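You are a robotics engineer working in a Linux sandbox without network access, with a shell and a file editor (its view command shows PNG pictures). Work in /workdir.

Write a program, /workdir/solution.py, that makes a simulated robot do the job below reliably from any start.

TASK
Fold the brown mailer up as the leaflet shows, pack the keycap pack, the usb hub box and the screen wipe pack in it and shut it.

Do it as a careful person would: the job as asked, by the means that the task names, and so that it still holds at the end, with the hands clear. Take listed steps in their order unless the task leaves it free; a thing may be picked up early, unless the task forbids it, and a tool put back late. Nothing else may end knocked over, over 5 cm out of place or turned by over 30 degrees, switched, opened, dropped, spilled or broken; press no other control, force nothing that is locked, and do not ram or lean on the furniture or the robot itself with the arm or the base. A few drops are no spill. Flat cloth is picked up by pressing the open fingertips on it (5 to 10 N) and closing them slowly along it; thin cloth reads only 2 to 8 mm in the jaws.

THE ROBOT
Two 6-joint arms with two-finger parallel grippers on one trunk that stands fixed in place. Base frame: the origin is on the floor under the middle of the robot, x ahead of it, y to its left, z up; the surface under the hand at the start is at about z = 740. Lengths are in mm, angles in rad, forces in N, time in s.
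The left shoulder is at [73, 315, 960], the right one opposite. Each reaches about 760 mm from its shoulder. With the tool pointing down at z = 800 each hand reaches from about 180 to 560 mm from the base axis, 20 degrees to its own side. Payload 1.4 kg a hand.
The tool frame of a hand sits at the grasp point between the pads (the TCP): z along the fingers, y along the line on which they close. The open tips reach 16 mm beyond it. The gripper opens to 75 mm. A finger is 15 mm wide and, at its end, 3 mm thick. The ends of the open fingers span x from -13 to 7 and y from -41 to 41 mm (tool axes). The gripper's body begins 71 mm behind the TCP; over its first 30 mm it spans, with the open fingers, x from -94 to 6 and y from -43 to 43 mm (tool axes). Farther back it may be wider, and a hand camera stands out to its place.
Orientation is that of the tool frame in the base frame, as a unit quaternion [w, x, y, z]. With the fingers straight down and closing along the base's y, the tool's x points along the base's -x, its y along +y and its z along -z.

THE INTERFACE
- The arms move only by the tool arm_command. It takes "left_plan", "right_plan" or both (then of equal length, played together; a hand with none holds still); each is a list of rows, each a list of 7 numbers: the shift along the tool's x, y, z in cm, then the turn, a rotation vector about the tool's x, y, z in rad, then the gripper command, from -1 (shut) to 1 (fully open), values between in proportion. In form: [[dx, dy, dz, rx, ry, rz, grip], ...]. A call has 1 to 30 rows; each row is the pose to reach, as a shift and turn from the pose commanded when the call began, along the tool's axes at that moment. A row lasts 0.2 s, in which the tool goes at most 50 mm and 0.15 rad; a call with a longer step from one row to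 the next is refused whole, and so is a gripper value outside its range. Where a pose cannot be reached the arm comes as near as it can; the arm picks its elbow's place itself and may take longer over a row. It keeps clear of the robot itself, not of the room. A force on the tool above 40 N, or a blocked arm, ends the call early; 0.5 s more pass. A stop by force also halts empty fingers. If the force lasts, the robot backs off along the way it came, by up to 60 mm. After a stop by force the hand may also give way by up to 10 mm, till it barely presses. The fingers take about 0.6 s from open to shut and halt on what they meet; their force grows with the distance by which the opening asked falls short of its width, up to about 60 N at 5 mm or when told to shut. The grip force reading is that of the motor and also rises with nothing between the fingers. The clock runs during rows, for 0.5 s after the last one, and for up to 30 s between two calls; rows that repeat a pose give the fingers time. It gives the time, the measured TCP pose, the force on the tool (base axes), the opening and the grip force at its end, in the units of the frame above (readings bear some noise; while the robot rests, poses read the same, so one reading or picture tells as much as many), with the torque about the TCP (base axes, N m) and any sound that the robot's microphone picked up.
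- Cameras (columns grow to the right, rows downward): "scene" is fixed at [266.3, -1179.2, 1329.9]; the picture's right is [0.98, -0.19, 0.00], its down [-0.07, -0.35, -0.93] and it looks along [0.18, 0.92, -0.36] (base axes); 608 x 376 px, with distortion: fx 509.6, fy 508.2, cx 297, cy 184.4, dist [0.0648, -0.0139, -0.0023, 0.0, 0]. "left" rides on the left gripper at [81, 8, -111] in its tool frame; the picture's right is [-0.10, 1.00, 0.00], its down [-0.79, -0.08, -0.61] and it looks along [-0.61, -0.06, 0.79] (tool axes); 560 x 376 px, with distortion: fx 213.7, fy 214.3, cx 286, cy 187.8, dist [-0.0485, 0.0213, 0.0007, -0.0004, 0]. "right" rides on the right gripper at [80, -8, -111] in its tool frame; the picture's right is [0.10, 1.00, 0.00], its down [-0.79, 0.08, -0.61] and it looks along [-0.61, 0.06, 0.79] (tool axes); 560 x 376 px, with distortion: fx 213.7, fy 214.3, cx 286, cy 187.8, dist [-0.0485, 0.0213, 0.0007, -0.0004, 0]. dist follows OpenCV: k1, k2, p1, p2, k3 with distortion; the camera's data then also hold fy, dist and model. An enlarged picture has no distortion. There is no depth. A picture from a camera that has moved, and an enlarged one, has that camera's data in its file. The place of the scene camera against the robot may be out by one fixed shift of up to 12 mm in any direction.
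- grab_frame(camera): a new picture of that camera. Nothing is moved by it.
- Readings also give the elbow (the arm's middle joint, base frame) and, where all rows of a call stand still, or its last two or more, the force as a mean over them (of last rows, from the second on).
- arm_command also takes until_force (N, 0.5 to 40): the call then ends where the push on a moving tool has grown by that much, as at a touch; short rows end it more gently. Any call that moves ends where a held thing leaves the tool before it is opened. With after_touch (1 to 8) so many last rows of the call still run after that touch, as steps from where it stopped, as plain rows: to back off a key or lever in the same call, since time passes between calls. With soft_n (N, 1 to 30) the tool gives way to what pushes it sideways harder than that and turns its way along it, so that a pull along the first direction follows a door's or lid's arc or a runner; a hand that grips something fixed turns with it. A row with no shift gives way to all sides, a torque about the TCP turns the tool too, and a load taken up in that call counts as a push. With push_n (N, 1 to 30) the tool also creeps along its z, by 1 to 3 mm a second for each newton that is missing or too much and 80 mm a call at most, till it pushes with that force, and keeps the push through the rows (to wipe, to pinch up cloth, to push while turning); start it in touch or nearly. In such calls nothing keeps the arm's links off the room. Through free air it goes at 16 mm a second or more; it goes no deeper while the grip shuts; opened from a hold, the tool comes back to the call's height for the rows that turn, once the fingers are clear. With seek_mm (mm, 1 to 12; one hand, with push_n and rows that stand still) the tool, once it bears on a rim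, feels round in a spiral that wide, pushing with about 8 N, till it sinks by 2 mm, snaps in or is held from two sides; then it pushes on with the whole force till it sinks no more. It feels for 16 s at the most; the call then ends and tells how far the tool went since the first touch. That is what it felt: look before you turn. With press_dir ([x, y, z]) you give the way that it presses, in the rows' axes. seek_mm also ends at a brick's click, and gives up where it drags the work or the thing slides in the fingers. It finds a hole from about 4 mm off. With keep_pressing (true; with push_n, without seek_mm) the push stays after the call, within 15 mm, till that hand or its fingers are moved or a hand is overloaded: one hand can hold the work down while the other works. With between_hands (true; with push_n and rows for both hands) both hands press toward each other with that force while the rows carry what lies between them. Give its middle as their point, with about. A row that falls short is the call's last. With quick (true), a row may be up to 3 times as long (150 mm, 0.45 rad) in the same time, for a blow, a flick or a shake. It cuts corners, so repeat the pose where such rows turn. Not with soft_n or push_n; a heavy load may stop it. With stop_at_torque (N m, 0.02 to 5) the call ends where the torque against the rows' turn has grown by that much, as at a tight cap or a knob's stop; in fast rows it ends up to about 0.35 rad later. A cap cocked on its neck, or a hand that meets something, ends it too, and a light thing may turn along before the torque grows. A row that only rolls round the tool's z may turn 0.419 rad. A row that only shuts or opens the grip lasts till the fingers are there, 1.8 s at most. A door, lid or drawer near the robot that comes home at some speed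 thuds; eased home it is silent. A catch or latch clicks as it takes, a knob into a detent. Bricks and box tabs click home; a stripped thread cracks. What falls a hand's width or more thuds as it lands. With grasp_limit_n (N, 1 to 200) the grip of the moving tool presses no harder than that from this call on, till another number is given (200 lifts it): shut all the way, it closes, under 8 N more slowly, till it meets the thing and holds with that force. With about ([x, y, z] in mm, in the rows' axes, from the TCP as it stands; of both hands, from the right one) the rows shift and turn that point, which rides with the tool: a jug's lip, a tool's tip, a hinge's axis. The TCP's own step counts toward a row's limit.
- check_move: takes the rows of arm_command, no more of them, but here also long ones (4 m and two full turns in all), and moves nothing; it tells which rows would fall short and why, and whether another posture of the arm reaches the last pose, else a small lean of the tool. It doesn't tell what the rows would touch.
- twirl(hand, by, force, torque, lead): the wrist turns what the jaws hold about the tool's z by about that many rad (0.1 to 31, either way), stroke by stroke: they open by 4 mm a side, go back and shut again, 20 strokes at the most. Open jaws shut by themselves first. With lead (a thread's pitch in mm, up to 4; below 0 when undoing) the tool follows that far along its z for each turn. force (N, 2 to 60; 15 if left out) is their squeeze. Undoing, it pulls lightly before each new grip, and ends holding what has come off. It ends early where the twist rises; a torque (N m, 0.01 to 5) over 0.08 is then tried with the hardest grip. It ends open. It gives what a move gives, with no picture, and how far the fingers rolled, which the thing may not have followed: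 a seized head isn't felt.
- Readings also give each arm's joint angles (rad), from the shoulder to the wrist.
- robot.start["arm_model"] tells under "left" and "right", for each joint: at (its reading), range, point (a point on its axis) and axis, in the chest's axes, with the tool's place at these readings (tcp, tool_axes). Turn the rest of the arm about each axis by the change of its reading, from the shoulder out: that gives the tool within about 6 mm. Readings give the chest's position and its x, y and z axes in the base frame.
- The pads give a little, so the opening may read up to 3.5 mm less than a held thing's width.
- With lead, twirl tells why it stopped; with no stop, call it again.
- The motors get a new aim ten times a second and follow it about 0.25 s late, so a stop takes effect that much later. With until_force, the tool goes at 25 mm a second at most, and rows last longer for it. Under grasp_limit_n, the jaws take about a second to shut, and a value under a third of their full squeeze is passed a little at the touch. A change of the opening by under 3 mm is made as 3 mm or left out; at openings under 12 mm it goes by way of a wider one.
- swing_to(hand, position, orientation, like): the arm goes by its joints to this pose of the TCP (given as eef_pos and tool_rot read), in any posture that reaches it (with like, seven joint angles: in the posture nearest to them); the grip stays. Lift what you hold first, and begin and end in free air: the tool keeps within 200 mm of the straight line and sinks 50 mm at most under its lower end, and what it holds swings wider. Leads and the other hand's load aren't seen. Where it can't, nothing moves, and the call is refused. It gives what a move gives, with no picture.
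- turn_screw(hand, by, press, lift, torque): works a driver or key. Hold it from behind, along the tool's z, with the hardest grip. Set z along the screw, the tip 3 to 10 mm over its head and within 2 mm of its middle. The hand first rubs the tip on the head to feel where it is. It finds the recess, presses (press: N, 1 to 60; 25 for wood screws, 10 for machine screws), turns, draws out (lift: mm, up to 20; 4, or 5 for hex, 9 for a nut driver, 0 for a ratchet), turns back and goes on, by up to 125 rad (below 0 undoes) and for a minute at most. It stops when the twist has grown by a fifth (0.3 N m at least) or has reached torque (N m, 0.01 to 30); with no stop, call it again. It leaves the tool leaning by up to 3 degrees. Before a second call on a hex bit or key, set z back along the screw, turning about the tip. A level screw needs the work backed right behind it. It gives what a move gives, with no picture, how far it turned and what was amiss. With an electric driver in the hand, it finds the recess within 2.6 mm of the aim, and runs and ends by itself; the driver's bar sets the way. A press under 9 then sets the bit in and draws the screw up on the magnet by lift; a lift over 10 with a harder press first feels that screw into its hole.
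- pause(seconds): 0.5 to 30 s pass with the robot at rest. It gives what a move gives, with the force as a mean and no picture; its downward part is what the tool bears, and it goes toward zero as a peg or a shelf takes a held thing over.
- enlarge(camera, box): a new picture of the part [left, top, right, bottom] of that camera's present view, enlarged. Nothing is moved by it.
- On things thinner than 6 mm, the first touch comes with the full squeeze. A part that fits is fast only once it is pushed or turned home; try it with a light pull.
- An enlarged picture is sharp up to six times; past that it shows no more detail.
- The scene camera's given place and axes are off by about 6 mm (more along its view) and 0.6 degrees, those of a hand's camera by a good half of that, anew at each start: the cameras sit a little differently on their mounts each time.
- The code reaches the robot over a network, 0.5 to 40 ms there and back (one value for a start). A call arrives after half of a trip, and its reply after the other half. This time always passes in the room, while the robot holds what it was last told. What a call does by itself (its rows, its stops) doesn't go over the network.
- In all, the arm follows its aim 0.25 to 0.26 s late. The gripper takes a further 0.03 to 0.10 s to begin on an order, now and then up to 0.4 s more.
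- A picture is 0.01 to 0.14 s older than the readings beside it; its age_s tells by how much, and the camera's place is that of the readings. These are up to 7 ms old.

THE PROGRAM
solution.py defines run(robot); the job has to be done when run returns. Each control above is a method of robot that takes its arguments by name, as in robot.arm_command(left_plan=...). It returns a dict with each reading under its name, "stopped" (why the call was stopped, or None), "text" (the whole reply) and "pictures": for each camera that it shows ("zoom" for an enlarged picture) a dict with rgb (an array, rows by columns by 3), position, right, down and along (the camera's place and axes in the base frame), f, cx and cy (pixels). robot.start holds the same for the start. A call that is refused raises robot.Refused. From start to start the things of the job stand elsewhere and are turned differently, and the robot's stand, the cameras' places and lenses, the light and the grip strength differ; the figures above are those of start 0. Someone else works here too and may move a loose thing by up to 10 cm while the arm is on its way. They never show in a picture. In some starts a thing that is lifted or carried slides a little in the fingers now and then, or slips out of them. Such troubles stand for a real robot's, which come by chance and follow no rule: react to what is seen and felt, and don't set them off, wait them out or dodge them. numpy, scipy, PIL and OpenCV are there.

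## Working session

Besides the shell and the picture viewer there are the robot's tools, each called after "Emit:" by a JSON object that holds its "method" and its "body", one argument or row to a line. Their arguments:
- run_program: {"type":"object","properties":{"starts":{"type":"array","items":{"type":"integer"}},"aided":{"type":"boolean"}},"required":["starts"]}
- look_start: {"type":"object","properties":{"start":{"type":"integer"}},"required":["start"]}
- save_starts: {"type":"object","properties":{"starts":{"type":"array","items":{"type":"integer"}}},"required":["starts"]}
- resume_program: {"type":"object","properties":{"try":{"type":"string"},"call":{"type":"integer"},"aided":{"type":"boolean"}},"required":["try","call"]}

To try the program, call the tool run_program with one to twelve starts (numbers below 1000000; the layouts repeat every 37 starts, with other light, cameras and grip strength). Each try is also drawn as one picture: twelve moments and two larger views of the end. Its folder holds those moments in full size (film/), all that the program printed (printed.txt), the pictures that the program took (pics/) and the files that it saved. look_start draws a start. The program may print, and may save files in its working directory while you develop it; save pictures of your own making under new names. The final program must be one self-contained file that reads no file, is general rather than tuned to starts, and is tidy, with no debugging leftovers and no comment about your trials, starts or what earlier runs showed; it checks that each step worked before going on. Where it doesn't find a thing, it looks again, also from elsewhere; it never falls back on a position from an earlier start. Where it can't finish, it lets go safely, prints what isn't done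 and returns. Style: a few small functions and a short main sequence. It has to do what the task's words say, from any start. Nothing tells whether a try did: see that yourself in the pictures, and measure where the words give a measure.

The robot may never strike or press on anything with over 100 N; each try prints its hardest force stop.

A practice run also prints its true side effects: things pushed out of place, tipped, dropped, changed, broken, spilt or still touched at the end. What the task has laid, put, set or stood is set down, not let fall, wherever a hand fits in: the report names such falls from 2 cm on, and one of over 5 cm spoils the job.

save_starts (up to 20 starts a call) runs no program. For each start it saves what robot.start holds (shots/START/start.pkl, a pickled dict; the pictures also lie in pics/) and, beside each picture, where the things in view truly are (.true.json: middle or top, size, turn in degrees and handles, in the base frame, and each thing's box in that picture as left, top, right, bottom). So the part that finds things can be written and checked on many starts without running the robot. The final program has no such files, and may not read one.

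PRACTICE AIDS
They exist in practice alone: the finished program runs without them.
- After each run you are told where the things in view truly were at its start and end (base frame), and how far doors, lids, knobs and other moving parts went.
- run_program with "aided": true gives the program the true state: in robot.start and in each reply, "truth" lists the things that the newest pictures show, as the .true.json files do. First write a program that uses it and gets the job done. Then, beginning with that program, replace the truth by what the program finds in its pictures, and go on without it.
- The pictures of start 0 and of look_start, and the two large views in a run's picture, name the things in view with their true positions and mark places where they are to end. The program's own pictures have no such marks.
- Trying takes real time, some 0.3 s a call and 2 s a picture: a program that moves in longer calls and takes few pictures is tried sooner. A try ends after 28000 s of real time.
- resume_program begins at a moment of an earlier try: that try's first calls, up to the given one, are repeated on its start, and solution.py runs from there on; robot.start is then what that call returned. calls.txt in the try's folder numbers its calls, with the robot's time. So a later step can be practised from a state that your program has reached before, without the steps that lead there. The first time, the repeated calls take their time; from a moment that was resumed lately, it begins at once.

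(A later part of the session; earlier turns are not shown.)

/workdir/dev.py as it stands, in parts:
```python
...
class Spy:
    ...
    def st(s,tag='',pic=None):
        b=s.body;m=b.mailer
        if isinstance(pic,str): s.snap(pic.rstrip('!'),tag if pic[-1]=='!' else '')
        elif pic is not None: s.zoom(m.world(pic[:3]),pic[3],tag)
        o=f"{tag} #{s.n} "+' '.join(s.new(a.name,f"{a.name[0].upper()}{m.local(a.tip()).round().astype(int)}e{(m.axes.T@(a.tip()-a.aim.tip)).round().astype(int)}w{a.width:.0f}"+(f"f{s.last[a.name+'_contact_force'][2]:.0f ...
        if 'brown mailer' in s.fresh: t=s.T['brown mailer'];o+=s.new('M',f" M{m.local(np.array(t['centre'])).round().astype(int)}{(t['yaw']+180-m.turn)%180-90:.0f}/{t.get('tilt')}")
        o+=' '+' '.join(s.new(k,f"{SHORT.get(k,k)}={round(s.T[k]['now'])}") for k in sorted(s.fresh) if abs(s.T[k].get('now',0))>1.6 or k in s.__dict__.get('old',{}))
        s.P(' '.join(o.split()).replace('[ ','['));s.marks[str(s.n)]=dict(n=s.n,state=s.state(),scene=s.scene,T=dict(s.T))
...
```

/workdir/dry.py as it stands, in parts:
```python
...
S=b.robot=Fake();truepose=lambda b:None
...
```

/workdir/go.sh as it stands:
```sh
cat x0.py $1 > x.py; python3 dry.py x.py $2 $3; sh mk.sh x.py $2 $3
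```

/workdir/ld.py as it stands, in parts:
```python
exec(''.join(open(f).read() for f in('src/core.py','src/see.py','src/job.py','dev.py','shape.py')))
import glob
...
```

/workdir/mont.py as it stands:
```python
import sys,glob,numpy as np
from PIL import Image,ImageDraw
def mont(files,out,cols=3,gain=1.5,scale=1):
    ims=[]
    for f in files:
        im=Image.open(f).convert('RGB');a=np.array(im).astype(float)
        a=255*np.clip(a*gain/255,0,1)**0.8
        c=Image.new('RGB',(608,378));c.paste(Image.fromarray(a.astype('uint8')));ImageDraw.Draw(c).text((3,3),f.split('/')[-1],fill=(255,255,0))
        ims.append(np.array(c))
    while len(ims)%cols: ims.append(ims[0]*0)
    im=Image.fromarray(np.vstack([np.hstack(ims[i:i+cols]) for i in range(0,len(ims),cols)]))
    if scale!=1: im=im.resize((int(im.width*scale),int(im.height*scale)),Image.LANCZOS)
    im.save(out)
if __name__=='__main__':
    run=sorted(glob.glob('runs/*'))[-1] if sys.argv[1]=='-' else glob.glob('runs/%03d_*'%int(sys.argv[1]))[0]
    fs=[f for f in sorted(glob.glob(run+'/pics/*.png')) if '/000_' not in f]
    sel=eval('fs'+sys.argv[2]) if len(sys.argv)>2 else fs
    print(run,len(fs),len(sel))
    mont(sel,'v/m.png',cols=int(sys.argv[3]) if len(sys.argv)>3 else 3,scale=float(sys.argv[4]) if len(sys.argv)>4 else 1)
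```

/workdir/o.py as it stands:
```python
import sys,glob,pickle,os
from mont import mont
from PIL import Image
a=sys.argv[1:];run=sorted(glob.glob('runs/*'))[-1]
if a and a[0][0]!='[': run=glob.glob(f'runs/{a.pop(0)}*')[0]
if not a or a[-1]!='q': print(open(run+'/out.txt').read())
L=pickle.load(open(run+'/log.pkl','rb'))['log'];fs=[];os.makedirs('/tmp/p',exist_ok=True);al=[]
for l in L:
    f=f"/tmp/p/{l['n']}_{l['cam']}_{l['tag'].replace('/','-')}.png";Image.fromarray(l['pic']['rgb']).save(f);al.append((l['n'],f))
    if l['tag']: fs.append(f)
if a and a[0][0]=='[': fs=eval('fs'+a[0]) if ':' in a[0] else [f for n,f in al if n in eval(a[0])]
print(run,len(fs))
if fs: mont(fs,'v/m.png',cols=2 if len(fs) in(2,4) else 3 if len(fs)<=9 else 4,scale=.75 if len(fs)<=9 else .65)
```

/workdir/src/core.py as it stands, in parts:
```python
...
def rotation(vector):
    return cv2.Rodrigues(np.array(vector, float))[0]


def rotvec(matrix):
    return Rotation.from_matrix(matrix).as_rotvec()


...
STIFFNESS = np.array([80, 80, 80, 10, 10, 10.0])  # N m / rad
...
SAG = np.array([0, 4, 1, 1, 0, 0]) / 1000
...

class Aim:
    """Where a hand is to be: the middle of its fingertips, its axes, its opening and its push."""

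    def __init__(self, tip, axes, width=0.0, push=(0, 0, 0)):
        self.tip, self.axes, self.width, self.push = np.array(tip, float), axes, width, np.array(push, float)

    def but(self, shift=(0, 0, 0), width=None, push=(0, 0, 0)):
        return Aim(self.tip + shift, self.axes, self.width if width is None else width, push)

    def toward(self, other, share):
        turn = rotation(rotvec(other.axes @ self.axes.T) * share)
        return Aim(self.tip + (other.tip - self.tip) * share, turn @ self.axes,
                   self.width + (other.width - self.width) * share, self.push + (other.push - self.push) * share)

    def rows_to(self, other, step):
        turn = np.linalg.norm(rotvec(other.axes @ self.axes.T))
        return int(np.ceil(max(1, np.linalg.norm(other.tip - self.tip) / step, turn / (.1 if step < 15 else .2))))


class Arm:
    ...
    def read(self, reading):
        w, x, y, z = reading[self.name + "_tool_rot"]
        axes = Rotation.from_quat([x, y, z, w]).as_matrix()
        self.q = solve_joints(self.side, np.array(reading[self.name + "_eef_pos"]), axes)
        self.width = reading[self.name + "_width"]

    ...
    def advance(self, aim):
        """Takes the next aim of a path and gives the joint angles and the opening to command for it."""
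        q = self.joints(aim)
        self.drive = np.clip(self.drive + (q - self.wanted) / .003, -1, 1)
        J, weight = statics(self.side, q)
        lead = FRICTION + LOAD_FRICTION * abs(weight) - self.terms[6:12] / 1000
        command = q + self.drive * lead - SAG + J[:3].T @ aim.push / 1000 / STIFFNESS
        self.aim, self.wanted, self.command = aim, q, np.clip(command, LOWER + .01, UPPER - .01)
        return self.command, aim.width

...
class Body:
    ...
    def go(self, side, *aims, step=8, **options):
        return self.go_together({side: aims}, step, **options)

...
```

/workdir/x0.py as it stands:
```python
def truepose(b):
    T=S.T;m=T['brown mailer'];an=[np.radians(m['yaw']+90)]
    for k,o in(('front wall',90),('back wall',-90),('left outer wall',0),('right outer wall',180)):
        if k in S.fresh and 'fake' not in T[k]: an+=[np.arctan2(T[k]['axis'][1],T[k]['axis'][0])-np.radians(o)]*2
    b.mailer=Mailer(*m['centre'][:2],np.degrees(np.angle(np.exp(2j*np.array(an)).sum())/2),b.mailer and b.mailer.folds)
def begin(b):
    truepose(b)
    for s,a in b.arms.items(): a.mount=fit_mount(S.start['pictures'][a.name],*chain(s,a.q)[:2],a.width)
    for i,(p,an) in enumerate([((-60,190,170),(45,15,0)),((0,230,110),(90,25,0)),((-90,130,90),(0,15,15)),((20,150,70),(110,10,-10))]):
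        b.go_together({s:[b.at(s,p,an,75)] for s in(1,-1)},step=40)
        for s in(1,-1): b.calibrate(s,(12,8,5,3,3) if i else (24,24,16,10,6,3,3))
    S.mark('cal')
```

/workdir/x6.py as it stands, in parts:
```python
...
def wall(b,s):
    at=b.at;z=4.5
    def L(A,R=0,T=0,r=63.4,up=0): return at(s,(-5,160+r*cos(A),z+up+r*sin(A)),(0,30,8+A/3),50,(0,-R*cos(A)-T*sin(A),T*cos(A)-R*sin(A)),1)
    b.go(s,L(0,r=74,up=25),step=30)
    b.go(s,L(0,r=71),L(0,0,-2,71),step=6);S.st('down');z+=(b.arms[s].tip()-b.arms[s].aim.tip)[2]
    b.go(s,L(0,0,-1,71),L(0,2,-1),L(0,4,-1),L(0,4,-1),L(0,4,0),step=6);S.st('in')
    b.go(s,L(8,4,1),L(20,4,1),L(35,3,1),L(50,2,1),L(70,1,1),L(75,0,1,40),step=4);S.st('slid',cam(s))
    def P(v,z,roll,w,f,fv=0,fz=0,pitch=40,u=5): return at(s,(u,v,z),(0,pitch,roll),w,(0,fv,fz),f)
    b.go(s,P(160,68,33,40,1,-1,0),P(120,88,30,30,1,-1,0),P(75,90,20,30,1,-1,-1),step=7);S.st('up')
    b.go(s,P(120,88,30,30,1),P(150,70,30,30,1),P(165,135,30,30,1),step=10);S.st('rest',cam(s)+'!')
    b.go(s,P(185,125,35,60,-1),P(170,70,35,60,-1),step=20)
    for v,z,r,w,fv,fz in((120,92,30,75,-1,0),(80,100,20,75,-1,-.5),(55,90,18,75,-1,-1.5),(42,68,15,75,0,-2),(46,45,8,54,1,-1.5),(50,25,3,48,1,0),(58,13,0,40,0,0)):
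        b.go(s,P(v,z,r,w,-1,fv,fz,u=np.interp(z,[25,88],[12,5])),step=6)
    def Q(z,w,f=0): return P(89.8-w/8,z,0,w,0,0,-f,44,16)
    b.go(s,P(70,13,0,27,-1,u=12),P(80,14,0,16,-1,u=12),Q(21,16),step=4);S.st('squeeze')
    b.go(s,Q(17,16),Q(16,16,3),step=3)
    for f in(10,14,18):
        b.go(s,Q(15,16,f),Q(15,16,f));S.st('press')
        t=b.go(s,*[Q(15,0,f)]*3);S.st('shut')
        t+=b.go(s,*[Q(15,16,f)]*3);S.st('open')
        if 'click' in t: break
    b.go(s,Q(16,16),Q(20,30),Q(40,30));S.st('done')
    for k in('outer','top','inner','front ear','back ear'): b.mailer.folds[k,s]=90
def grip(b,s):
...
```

```bash
cd /workdir
python3 - <<'E'
s=open('src/core.py').read()
a=s.index('class Aim:');b=s.index('    def rows_to')
s=s[:a]+'''class Aim:
    """Where a hand is to be: the middle of its fingertips, its axes, its opening, its push, and how far up that acts."""
    up = 0

    def __init__(self, tip, axes, width=0.0, push=(0, 0, 0), up=0):
        self.tip, self.axes, self.width, self.push, self.up = np.array(tip, float), axes, width, np.array(push, float), up

    def but(self, shift=(0, 0, 0), width=None, push=(0, 0, 0), up=0):
        return Aim(self.tip + shift, self.axes, self.width if width is None else width, push, up)

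    def toward(self, other, share):
        turn = rotation(rotvec(other.axes @ self.axes.T) * share)
        return Aim(self.tip + (other.tip - self.tip) * share, turn @ self.axes,
                   self.width + (other.width - self.width) * share, self.push + (other.push - self.push) * share,
                   max(self.up, other.up))

'''+s[b:]
s=s.replace("        command = q + self.drive * lead - SAG + J[:3].T @ aim.push / 1000 / STIFFNESS\n","        load = np.r_[aim.push, np.cross(aim.push, aim.up * aim.axes[:, 2])]\n        command = q + self.drive * lead - SAG + J.T @ load / 1000 / STIFFNESS\n")
open('src/core.py','w').write(s)
s=open('x6.py').read()
a=s.index('    def Q(z,w,f=0)');b=s.index("    for k in('outer'")
s=s[:a]+'''    def Q(z,w,f=0): return P(89.8-w/8,z,0,w,0,0,0,44,16).but(push=(0,0,-f),up=63)
    b.go(s,P(70,13,0,27,-1,u=12),P(80,14,0,16,-1,u=12),Q(20,16),step=4);S.st('squeeze')
    for g in(5,8,12):
        t=b.go(s,*[Q(18,0)]*8,grasp_limit_n=g);S.st('shut')
        t+=b.go(s,Q(17,0,4),Q(16,0,10),*[Q(15,0,17)]*2);S.st('press')
        t+=b.go(s,*[Q(15,18,17)]*3,*[Q(13,18,22)]*3,grasp_limit_n=200);S.st('open')
        b.go(s,Q(16,18,8),Q(19,16))
        if 'click' in t: break
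    b.go(s,Q(20,30),Q(40,30));S.st('done')
'''+s[b:]
open('x6.py','w').write(s)
E
sh go.sh x6.py 030 163
```

```text
[255, 54] 7 {'panel': (-1.0, 'finger', ('top', 1), 1, 3)}
[255, 42] 2 {'arms': (17.58, 'knob', 'knob', 1)}runs/030_start14/log.pkl 163
```

Emit:
{"method": "resume_program", "body": {
  "try": "030_start14",
  "call": 163,
  "aided": true
}}

```text
start 14: the program ran to its end; ended at 570 s after 73 calls; force stops 0; side effects: parcel right front ear is still touched; parcel left side is still touched; parcel left inner is still touched; picture: runs/046_start14/film.png
truly, at the start (base frame, mm): brown mailer middle [391.0, -1.0, 741.0], turned -85.0 degrees; keycap pack middle [450.0, 319.0, 749.0], turned -15.0 degrees; brown mailer inside top [395.0, -1.0, 743.0], turned -85.0 degrees; usb hub box middle [552.0, 203.0, 749.0], turned -135.0 degrees; screen wipe pack middle [459.0, -332.0, 748.0], turned -82.0 degrees; brown mailer right front ear middle [314.0, -123.0, 741.0], turned to -0.0 degrees (shut 90.0, open 0.0); brown mailer right outer wall middle [402.0, -126.0, 741.0], turned to -0.0 degrees (shut 90.0, open 0.0); brown mailer front wall middle [304.0, -9.0, 741.0], turned to -0.0 degrees (shut 90.0, open 0.0); brown mailer right wall top middle [404.0, -161.0, 741.0], turned to 0.0 degrees (shut 90.0, open 0.0); brown mailer right inner wall middle [407.0, -195.0, 741.0], turned to 0.0 degrees (shut 90.0, open 0.0); brown mailer right back ear middle [487.0, -109.0, 741.0], turned to 0.0 degrees (shut 90.0, open 0.0); brown mailer back wall middle [479.0, 6.0, 741.0], turned to -0.0 degrees (shut 90.0, open 0.0); brown mailer left front ear middle [295.0, 106.0, 741.0], turned to -0.0 degrees (shut 90.0, open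 0.0); brown mailer left outer wall middle [381.0, 123.0, 741.0], turned to -0.0 degrees (shut 90.0, open 0.0); brown mailer right lid wing middle [574.0, -92.0, 741.0], turned to 0.0 degrees (shut 90.0, open 0.0); brown mailer left wall top middle [378.0, 158.0, 741.0], turned to 0.0 degrees (shut 90.0, open 0.0)
truly, at the end (base frame, mm): brown mailer middle [389.0, 2.0, 742.0], turned -81.0 degrees; keycap pack middle [450.0, 319.0, 749.0], turned -15.0 degrees; usb hub box middle [552.0, 203.0, 749.0], turned -135.0 degrees; screen wipe pack middle [459.0, -332.0, 748.0], turned -82.0 degrees; brown mailer left wall top middle [375.0, 91.0, 805.0], turned to 91.4 degrees (shut 90.0, open 0.0); brown mailer left inner wall middle [376.0, 88.0, 773.0], turned to 89.1 degrees (shut 90.0, open 0.0); brown mailer left outer wall middle [375.0, 94.0, 773.0], turned to 90.0 degrees (shut 90.0, open 0.0); brown mailer right front ear middle [373.0, -92.0, 772.0], turned to 87.9 degrees (shut 90.0, open 0.0); brown mailer left front ear middle [344.0, 86.0, 772.0], turned to 89.6 degrees (shut 90.0, open 0.0); brown mailer left back ear middle [406.0, 96.0, 771.0], turned to 89.6 degrees (shut 90.0, open 0.0); brown mailer right back ear middle [434.0, -84.0, 771.0], turned to 84.8 degrees (shut 90.0, open 0.0); brown mailer right outer wall middle [409.0, -121.0, 742.0], turned to 0.0 degrees (shut 90.0, open 0.0); brown mailer right wall top middle [414.0, -155.0, 743.0], turned to 28.9 degrees (shut 90.0, open 0.0); brown mailer left lid wing middle [425.0, 115.0, 860.0], turned to 1.4 degrees (shut 90.0, open 0.0); brown mailer right lid wing middle [459.0, -93.0, 860.0], turned to 0.0 degrees (shut 90.0, open 0.0); brown mailer front wall middle [334.0, -7.0, 773.0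], turned to 90.5 degrees (shut 90.0, open 0.0)
truly, parts that move: brown mailer right front ear turns from 90 (shut) to 0 (open) degrees: -0 at the start, -0 to 148.8 on the way, 87.9 at the end; brown mailer right outer wall turns from 90 (shut) to 0 (open) degrees: -0 at the start, -0 to 0.2 on the way, 0 at the end; brown mailer front wall turns from 90 (shut) to 0 (open) degrees: -0 at the start, -0 to 91.2 on the way, 90.5 at the end; brown mailer right wall top turns from 90 (shut) to 0 (open) degrees: 0 at the start, -0.3 to 28.9 on the way, 28.9 at the end; brown mailer right inner wall turns from 90 (shut) to 0 (open) degrees: 0 at the start, 0 to 8.9 on the way, 0.4 at the end; brown mailer right back ear turns from 90 (shut) to 0 (open) degrees: 0 at the start, 0 to 142.7 on the way, 84.8 at the end; brown mailer back wall turns from 90 (shut) to 0 (open) degrees: -0 at the start, -0 to 88.1 on the way, 88.1 at the end; brown mailer left front ear turns from 90 (shut) to 0 (open) degrees: -0 at the start, -0 to 92.3 on the way, 89.6 at the end
```

```bash
cd /workdir && python3 o.py | tail -n +6
```

```text
rest #172 L[6 152 143]e[1 0 1]w28 R[-59 -56 45]e[-2 -1 0]w2 M[-1 0 2]0/0 B=82 lbe=80 lfe=89 li=0 lo=47 lt=15
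squeeze #181 L[13 87 16]e[-3 -1 -4]w16 R[-59 -55 46]e[-2 0 1]w2 M[-1 0 2]0/1 B=83 F=91 lbe=89 lfe=90 li=101 lo=90 lt=72
shut #182 L[12 88 15]e[-4 -2 -3]w13 M[-1 0 3]0/1 lbe=90 li=106 lt=69
press #183 L[13 90 13]e[-3 0 -2]w13f24 lt=70
open #184 L[14 89 13]e[-2 1 0]w18f27 R[-58 -55 46]e[-2 0 1]w2 M[-1 1 1]0/0 F=90 li=105 lt=71
shut #186 L[16 91 18]e[0 2 0]w9 R[-59 -55 45]e[-2 0 0]w2 M[-1 1 2]0/0 li=111 lt=69
press #187 L[14 91 14]e[-2 1 -1]w9f22 M[-1 1 1]0/0 li=101 lt=79
   ! 188 heard: click, click
open #188 L[13 87 11]e[-3 -1 -2]w18f25 R[-58 -55 45]e[-2 0 0]w2 M[-1 1 2]0/0 B=88 li=89 lt=91
done #190 L[17 84 41]e[1 -2 1]w30 R[-59 -55 45]e[-2 0 0]w2 lt=90
swap #194 L[3 92 38]e[3 2 0]w9 R[-40 -191 109]e[0 -1 -1]w30 M[-1 1 2]1/0 lt=91
back ear #196 L[6 91 38]e[4 2 0]w9 R[31 -61 39]e[2 -2 1]w0 M[0 0 2]0/0 rbe=143
rel #198 R[1 -144 49]e[-2 -2 -1]w0 M[1 0 1]0/0 rbe=85 rfe=52
front ear #200 R[-34 -63 34]e[-5 -3 -4]w0 rfe=149
rel #202 L[6 91 38]e[4 3 0]w9 R[-3 -144 48]e[0 -2 -2]w0 rfe=89
ears #204 R[-37 -189 112]e[3 1 2]w0 M[1 0 2]0/0
down #206 L[6 91 38]e[3 2 0]w9 R[-8 -211 8]e[-3 -4 0]w50f9
in #207 R[-7 -206 8]e[-2 -7 0]w51 M[1 0 1]0/0
slid #209 L[7 100 39]e[4 11 1]w9 R[6 -176 58]e[11 -27 1]w51 M[4 11 1]3/0 lt=92 ri=9 rt=26
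up #210 L[7 100 39]e[4 12 1]w9 R[-2 -59 89]e[-7 2 -6]w30 M[4 12 1]3/0 rfe=88
rest #212 R[3 -151 142]e[-2 1 -1]w30 ri=0
squeeze #221 L[7 100 38]e[4 12 0]w9 R[13 -91 17]e[-3 -3 -3]w16 rbe=82 rfe=81 rt=29
shut #222 L[6 97 39]e[4 8 1]w9 R[16 -88 20]e[0 2 2]w3 M[5 7 2]3/0 rbe=83 rfe=83
press #223 L[6 96 39]e[3 8 1]w9 R[14 -91 12]e[-2 -1 -3]w4f22 M[5 7 1]3/0 B=91 lt=91
open #224 R[13 -85 9]e[-3 2 -4]w18f26 F=91 rfe=84
shut #226 L[6 96 39]e[3 7 1]w9 R[14 -89 20]e[-2 1 2]w3 F=89 rfe=83
press #227 R[13 -90 12]e[-3 0 -3]w3f23 F=90 rfe=84
open #228 R[13 -85 10]e[-3 3 -3]w18f26 F=91 rbe=84 rfe=85
shut #230 L[5 96 39]e[3 7 1]w9 R[15 -86 19]e[-1 3 1]w3 M[4 8 1]3/0 F=90 rbe=85 rfe=86
press #231 L[6 96 39]e[3 7 1]w9 R[15 -88 15]e[-1 2 0]w3f21 M[4 8 2]3/0
open #232 L[5 96 39]e[3 7 1]w9 R[12 -87 9]e[-4 1 -4]w18f26 M[4 8 1]3/0 F=91
done #234 R[15 -87 38]e[-1 -1 -2]w30 F=90
end #236 L[4 94 39]e[1 5 1]w9 R[1 -87 38]e[1 2 0]w2 M[2 5 2]2/0 rfe=88

runs/046_start14 4
```

```bash
cd /workdir && ls && wc -l src/*.py *.py
```

```text
c1.py
c2.py
c3.py
c4.py
c5.py
ctl0.py
dev.py
dry.py
go.sh
ld.py
lib0.py
mk.sh
mont.py
o.py
o.sh
old
opt.py
p1.py
pics
runs
shape.py
shots
solution.py
src
start0
summ.py
t1.py
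t2.py
t3.py
v
vis0.py
x.py
x0.py
x1.py
x2.py
x3.py
x4.py
x5.py
x6.py
x7.py
   266 src/core.py
    35 src/job.py
   184 src/see.py
    18 c1.py
    36 c2.py
    25 c3.py
    14 c4.py
     9 c5.py
    74 ctl0.py
    64 dev.py
    55 dry.py
     5 ld.py
    91 lib0.py
    19 mont.py
    13 o.py
    51 opt.py
    12 p1.py
    11 shape.py
   606 solution.py
    15 summ.py
    15 t1.py
    13 t2.py
    13 t3.py
    86 vis0.py
    56 x.py
    12 x0.py
    16 x1.py
    11 x2.py
    11 x3.py
    24 x4.py
    63 x5.py
    44 x6.py
    61 x7.py
  2028 total
```

```bash
cd /workdir && cat src/core.py
```

```text
"""Folds a roll-end mailer, packs three things in it and shuts it."""
import re

import cv2
import numpy as np
from scipy.ndimage import map_coordinates
from scipy.optimize import least_squares
from scipy.spatial.transform import Rotation

TABLE = 740.0
CARD = 3.0
LEFT, RIGHT = 1, -1


class Trouble(Exception):
    """A step could not be done."""


# ---------------------------------------------------------------- geometry

def sin(degrees):
    return np.sin(np.radians(degrees))


def cos(degrees):
    return np.cos(np.radians(degrees))


def rotation(vector):
    return cv2.Rodrigues(np.array(vector, float))[0]


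def rotvec(matrix):
    return Rotation.from_matrix(matrix).as_rotvec()


def about_z(degrees):
    return rotation([0, 0, np.radians(degrees)])


def unit(v):
    return v / np.linalg.norm(v, axis=-1, keepdims=True)


# -------------------------------------------------------------------- arms

LINKS = np.array([[20, 0, 0], [0, 0, 264], [245, 0, 60], [74, 0, 0], [0, 0, 0], [166.3, 0, -44]])
JOINT_AXES = (2, 1, 1, 1, 2, 0)
LOWER = np.array([-2.58, -1.535, -1.535, -1.535, -1.535, -2.059])
UPPER = np.array([2.58, 2.059, 1.483, 1.535, 1.535, 2.059])
FLANGE = np.array([[0, 0, 1.0], [0, 1, 0], [-1, 0, 0]])
STIFFNESS = np.array([80, 80, 80, 10, 10, 10.0])  # N m / rad
FRICTION = np.array([7.7, 11.5, 18, 21, 18, 15]) / 1000  # rad by which a joint trails its command
LOAD_FRICTION = np.array([0, 2, 0, 7, 0, 0]) / 1000  # and for each N m that it bears
SAG = np.array([0, 4, 1, 1, 0, 0]) / 1000
TIP = 16.0
# Mean and spread (mm, mrad) of the terms by which a hand differs from its readings, as in error_terms.
ERROR_PRIOR = np.array([
    (-2, 8), (0, 8), (-7, 4), (0, 35), (12, 30), (0, 35),  # joint zeros
    (-3, .2), (-1.6, .5), (-.5, .2), (-2.7, 1.4), (-2.2, 1.7), (-2.8, 2.7),  # backlash
    (-1.3, 1), (0, 1.3), (6.7, 1), (3.2, 1), (0, 1), (-.6, 1),  # joint scales
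    (1.5, .3), (0, .3), (6.4, 1.5), (6.7, 1.8), (1.7, .1), (1.7, .1),  # bending and play under weight
    (0, 9), (-1, 6), (-2.7, 2), (0, 3), (-15.5, 7),  # seat of the shoulder
    (-1.8, .3), (0, .3), (-1.4, .5), (0, 2.5), (-2, 1),  # seat of the hand
    (-2.5, .1), (-2.7, .1), (-.8, .1)])  # link lengths


def chain(side, q):
    """The tool's place and axes, and each joint's place and axis."""
    p, R, points, axes = np.array([60, 300.0 * side, 960]), np.eye(3), [], []
    for angle, axis, link in zip(q, JOINT_AXES, LINKS):
        points.append(p)
        axes.append(R[:, axis])
        R = R @ rotation(np.eye(3)[axis] * angle)
        p = p + R @ link
    return p, R @ FLANGE, np.array(points), np.array(axes)


def solve_joints(side, p, R):
    """Joint angles for a tool pose; the arm is left stretched where it cannot reach."""
    wrist = p - 166.3 * R[:, 2] - 44 * R[:, 0] - [60, 300 * side, 960]
    pan = np.arctan2(wrist[1], wrist[0])
    M = rotation([0, 0, -pan]) @ R @ FLANGE.T
    pitch = np.pi / 2 - np.arctan2(M[0, 0], -M[2, 0])
    r, z = np.hypot(*wrist[:2]) - 20 - 74 * np.cos(pitch), wrist[2] + 74 * np.sin(pitch)
    upper, fore = np.linalg.norm(LINKS[1:3], axis=1)
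    span = np.clip(np.hypot(r, z), 20, upper + fore - .1)
    shoulder = np.arctan2(r, z) - np.arccos((upper ** 2 + span ** 2 - fore ** 2) / (2 * upper * span))
    elbow = np.arctan2(245, -60) - np.arccos((upper ** 2 + fore ** 2 - span ** 2) / (2 * upper * fore))
    return np.array([pan, shoulder, elbow, pitch - shoulder - elbow,
                     np.arcsin(np.clip(M[1, 0], -1, 1)), np.arctan2(-M[1, 2], M[1, 1])])


def joint_room(q):
    """How far the posture is from a joint's limit or a stretched elbow."""
    return min((q - LOWER).min(), (UPPER - q).min(), q[2] + 1.1)


def statics(side, q):
    """The tool's Jacobian, and the torque of the arm's own weight at each joint."""
    p, R, P, axes = chain(side, q)
    centres = [*(P[1:4] + P[2:5]) / 2, P[4] + 20 * R[:, 2], P[4] + 75 * R[:, 2]]
    weight = np.zeros(6)
    for n, (centre, mass) in enumerate(zip(centres, (1.47, .98, .47, .4, .55)), 2):
        arm = centre - P[:n]
        weight[:n] += mass * 9.81e-3 * (arm[:, 0] * axes[:n, 1] - arm[:, 1] * axes[:n, 0])
    return np.vstack([np.cross(axes, p - P).T, axes.T]), weight


def error_terms(side, q, drive):
    """Shift and turn of the true hand for one unit of each term of ERROR_PRIOR."""
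    p, R, P, _ = chain(side, q)
    J, weight = statics(side, q)
    J, one, none = J / 1000, np.eye(3), np.zeros((3, 3))
    return np.hstack([
        J, J * drive, J * q, (J * weight)[:, 1:5], (J * np.tanh(weight / .05))[:, 3:5],
        np.vstack([one, none]), np.vstack([np.cross(one, p - P[0]).T, one])[:, :2] / 1000,
        np.vstack([R, none]), np.vstack([none, R])[:, :2] / 1000,
        np.vstack([unit(P[2:5] - P[1:4]).T, none])])


class Aim:
    """Where a hand is to be: the middle of its fingertips, its axes, its opening, its push, and how far up that acts."""
    up = 0

    def __init__(self, tip, axes, width=0.0, push=(0, 0, 0), up=0):
        self.tip, self.axes, self.width, self.push, self.up = np.array(tip, float), axes, width, np.array(push, float), up

    def but(self, shift=(0, 0, 0), width=None, push=(0, 0, 0), up=0):
        return Aim(self.tip + shift, self.axes, self.width if width is None else width, push, up)

    def toward(self, other, share):
        turn = rotation(rotvec(other.axes @ self.axes.T) * share)
        return Aim(self.tip + (other.tip - self.tip) * share, turn @ self.axes,
                   self.width + (other.width - self.width) * share, self.push + (other.push - self.push) * share,
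                   max(self.up, other.up))

    def rows_to(self, other, step):
        turn = np.linalg.norm(rotvec(other.axes @ self.axes.T))
        return int(np.ceil(max(1, np.linalg.norm(other.tip - self.tip) / step, turn / (.1 if step < 15 else .2))))


class Arm:
    """One arm: what it was told, where it truly is, and how to command it past its friction."""

    def __init__(self, side, reading):
        self.side, self.name = side, "left" if side == LEFT else "right"
        self.terms = ERROR_PRIOR[:, 0].copy()
        self.certainty = np.diag(ERROR_PRIOR[:, 1] ** -2.0)
        self.read(reading)
        self.restart(self.q)

    def read(self, reading):
        w, x, y, z = reading[self.name + "_tool_rot"]
        axes = Rotation.from_quat([x, y, z, w]).as_matrix()
        self.q = solve_joints(self.side, np.array(reading[self.name + "_eef_pos"]), axes)
        self.width = reading[self.name + "_width"]

    def restart(self, command):
        self.command, self.sent, self.wanted, self.drive = command, command, self.q, np.zeros(6)
        self.aim = Aim(self.tip(), self.pose()[1], self.width)

    def present_terms(self):
        drive = np.clip((self.command - self.q) / (FRICTION + [0, .018, 0, .004, 0, 0]), -1, 1)
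        return error_terms(self.side, self.q, drive)

    def pose(self):
        p, R = chain(self.side, self.q)[:2]
        error = self.present_terms() @ self.terms
        return p + error[:3], rotation(error[3:]) @ R

    def tip(self):
        p, R = self.pose()
        return p + TIP * R[:, 2]

    def learn(self, p, R):
        """Improves the error terms from a tool pose that was seen."""
        scale = np.array([2, 2, 2, 400, 400, 400])
        believed_p, believed_R = self.pose()
        terms = self.present_terms() * scale[:, None]
        self.certainty = self.certainty + terms.T @ terms
        miss = np.r_[p - believed_p, rotvec(R @ believed_R.T)] * scale
        self.terms = self.terms + np.linalg.solve(self.certainty, terms.T @ miss)

    def joints(self, aim, drive=0):
        p = aim.tip - TIP * aim.axes[:, 2]
        q = solve_joints(self.side, p, aim.axes)
        for _ in range(2):
            error = error_terms(self.side, q, drive) @ self.terms
            q = solve_joints(self.side, p - error[:3], rotation(-error[3:]) @ aim.axes)
        return q

    def reaches(self, *aims):
        return all(joint_room(self.joints(aim)) > .08 for aim in aims)

    def advance(self, aim):
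        """Takes the next aim of a path and gives the joint angles and the opening to command for it."""
        q = self.joints(aim)
        self.drive = np.clip(self.drive + (q - self.wanted) / .003, -1, 1)
        J, weight = statics(self.side, q)
        lead = FRICTION + LOAD_FRICTION * abs(weight) - self.terms[6:12] / 1000
        load = np.r_[aim.push, np.cross(aim.push, aim.up * aim.axes[:, 2])]
        command = q + self.drive * lead - SAG + J.T @ load / 1000 / STIFFNESS
        self.aim, self.wanted, self.command = aim, q, np.clip(command, LOWER + .01, UPPER - .01)
        return self.command, aim.width

    def rows(self, commands):
        """The rows for these joint angles and openings, from the pose that was sent last."""
        p0, R0 = chain(self.side, self.sent)[:2]
        rows = []
        for self.sent, width in commands:
            p, R = chain(self.side, self.sent)[:2]
            grip = min(width / 37.5 - 1, 1) if width > 6 else -1
            rows.append([float(v) for v in (*R0.T @ (p - p0) / 10, *rotvec(R0.T @ R), grip)])
        return rows


class Body:
    """Both arms."""

    def __init__(self, robot):
        self.robot = robot
        self.arms = {side: Arm(side, robot.start) for side in (LEFT, RIGHT)}

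    def take(self, reply):
        for arm in self.arms.values():
            arm.read(reply)
        return reply

    def wait(self, seconds):
        self.take(self.robot.pause(seconds=seconds))

    def go(self, side, *aims, step=8, **options):
        return self.go_together({side: aims}, step, **options)

    def go_together(self, ways, step=8, **options):
        """Leads the hands through their aims in straight lines, at `step` mm a row; gives the replies' text."""
        paths = {side: [self.arms[side].aim] for side in ways}
        for aims in zip(*ways.values()):
            count = max(path[-1].rows_to(aim, step) for path, aim in zip(paths.values(), aims))
            for path, aim in zip(paths.values(), aims):
                path += [path[-1].toward(aim, k / count) for k in range(1, count + 1)]
        for side, aims in ways.items():
            if min(joint_room(self.arms[side].joints(aim)) for aim in aims) < -.03:
                raise Trouble(f"the {self.arms[side].name} arm does not reach")
        return self.play({arm: [arm.advance(aim) for aim in paths[side][1:]]
                          for side, arm in self.arms.items() if side in paths}, options)

    def play(self, commands, options):
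        """Sends the commands. A stop for card that slid off a finger is no reason not to go on."""
        text, done, count = "", 0, max(map(len, commands.values()))
        while done < count:
            plans = {arm.name + "_plan": arm.rows(commands.get(arm, [(arm.command, arm.aim.width)] * count)[done:done + 30])
                     for arm in self.arms.values() if arm in commands or arm.sent is not arm.command}
            reply = self.take(self.robot.arm_command(quick=True, **plans, **options))
            text += reply["text"]
            if not reply["stopped"] and "out of reach" not in reply["text"]:
                done += 30
                continue
            for arm in self.arms.values():
                arm.sent = arm.q
            slid = re.search(r"row (\d+).*left the tool", reply["stopped"] or "")
            if not slid or text.count("left the tool") > 8:
                raise Trouble(reply["stopped"] or "a move fell short")
            done += int(slid[1]) - 1
        return text
```

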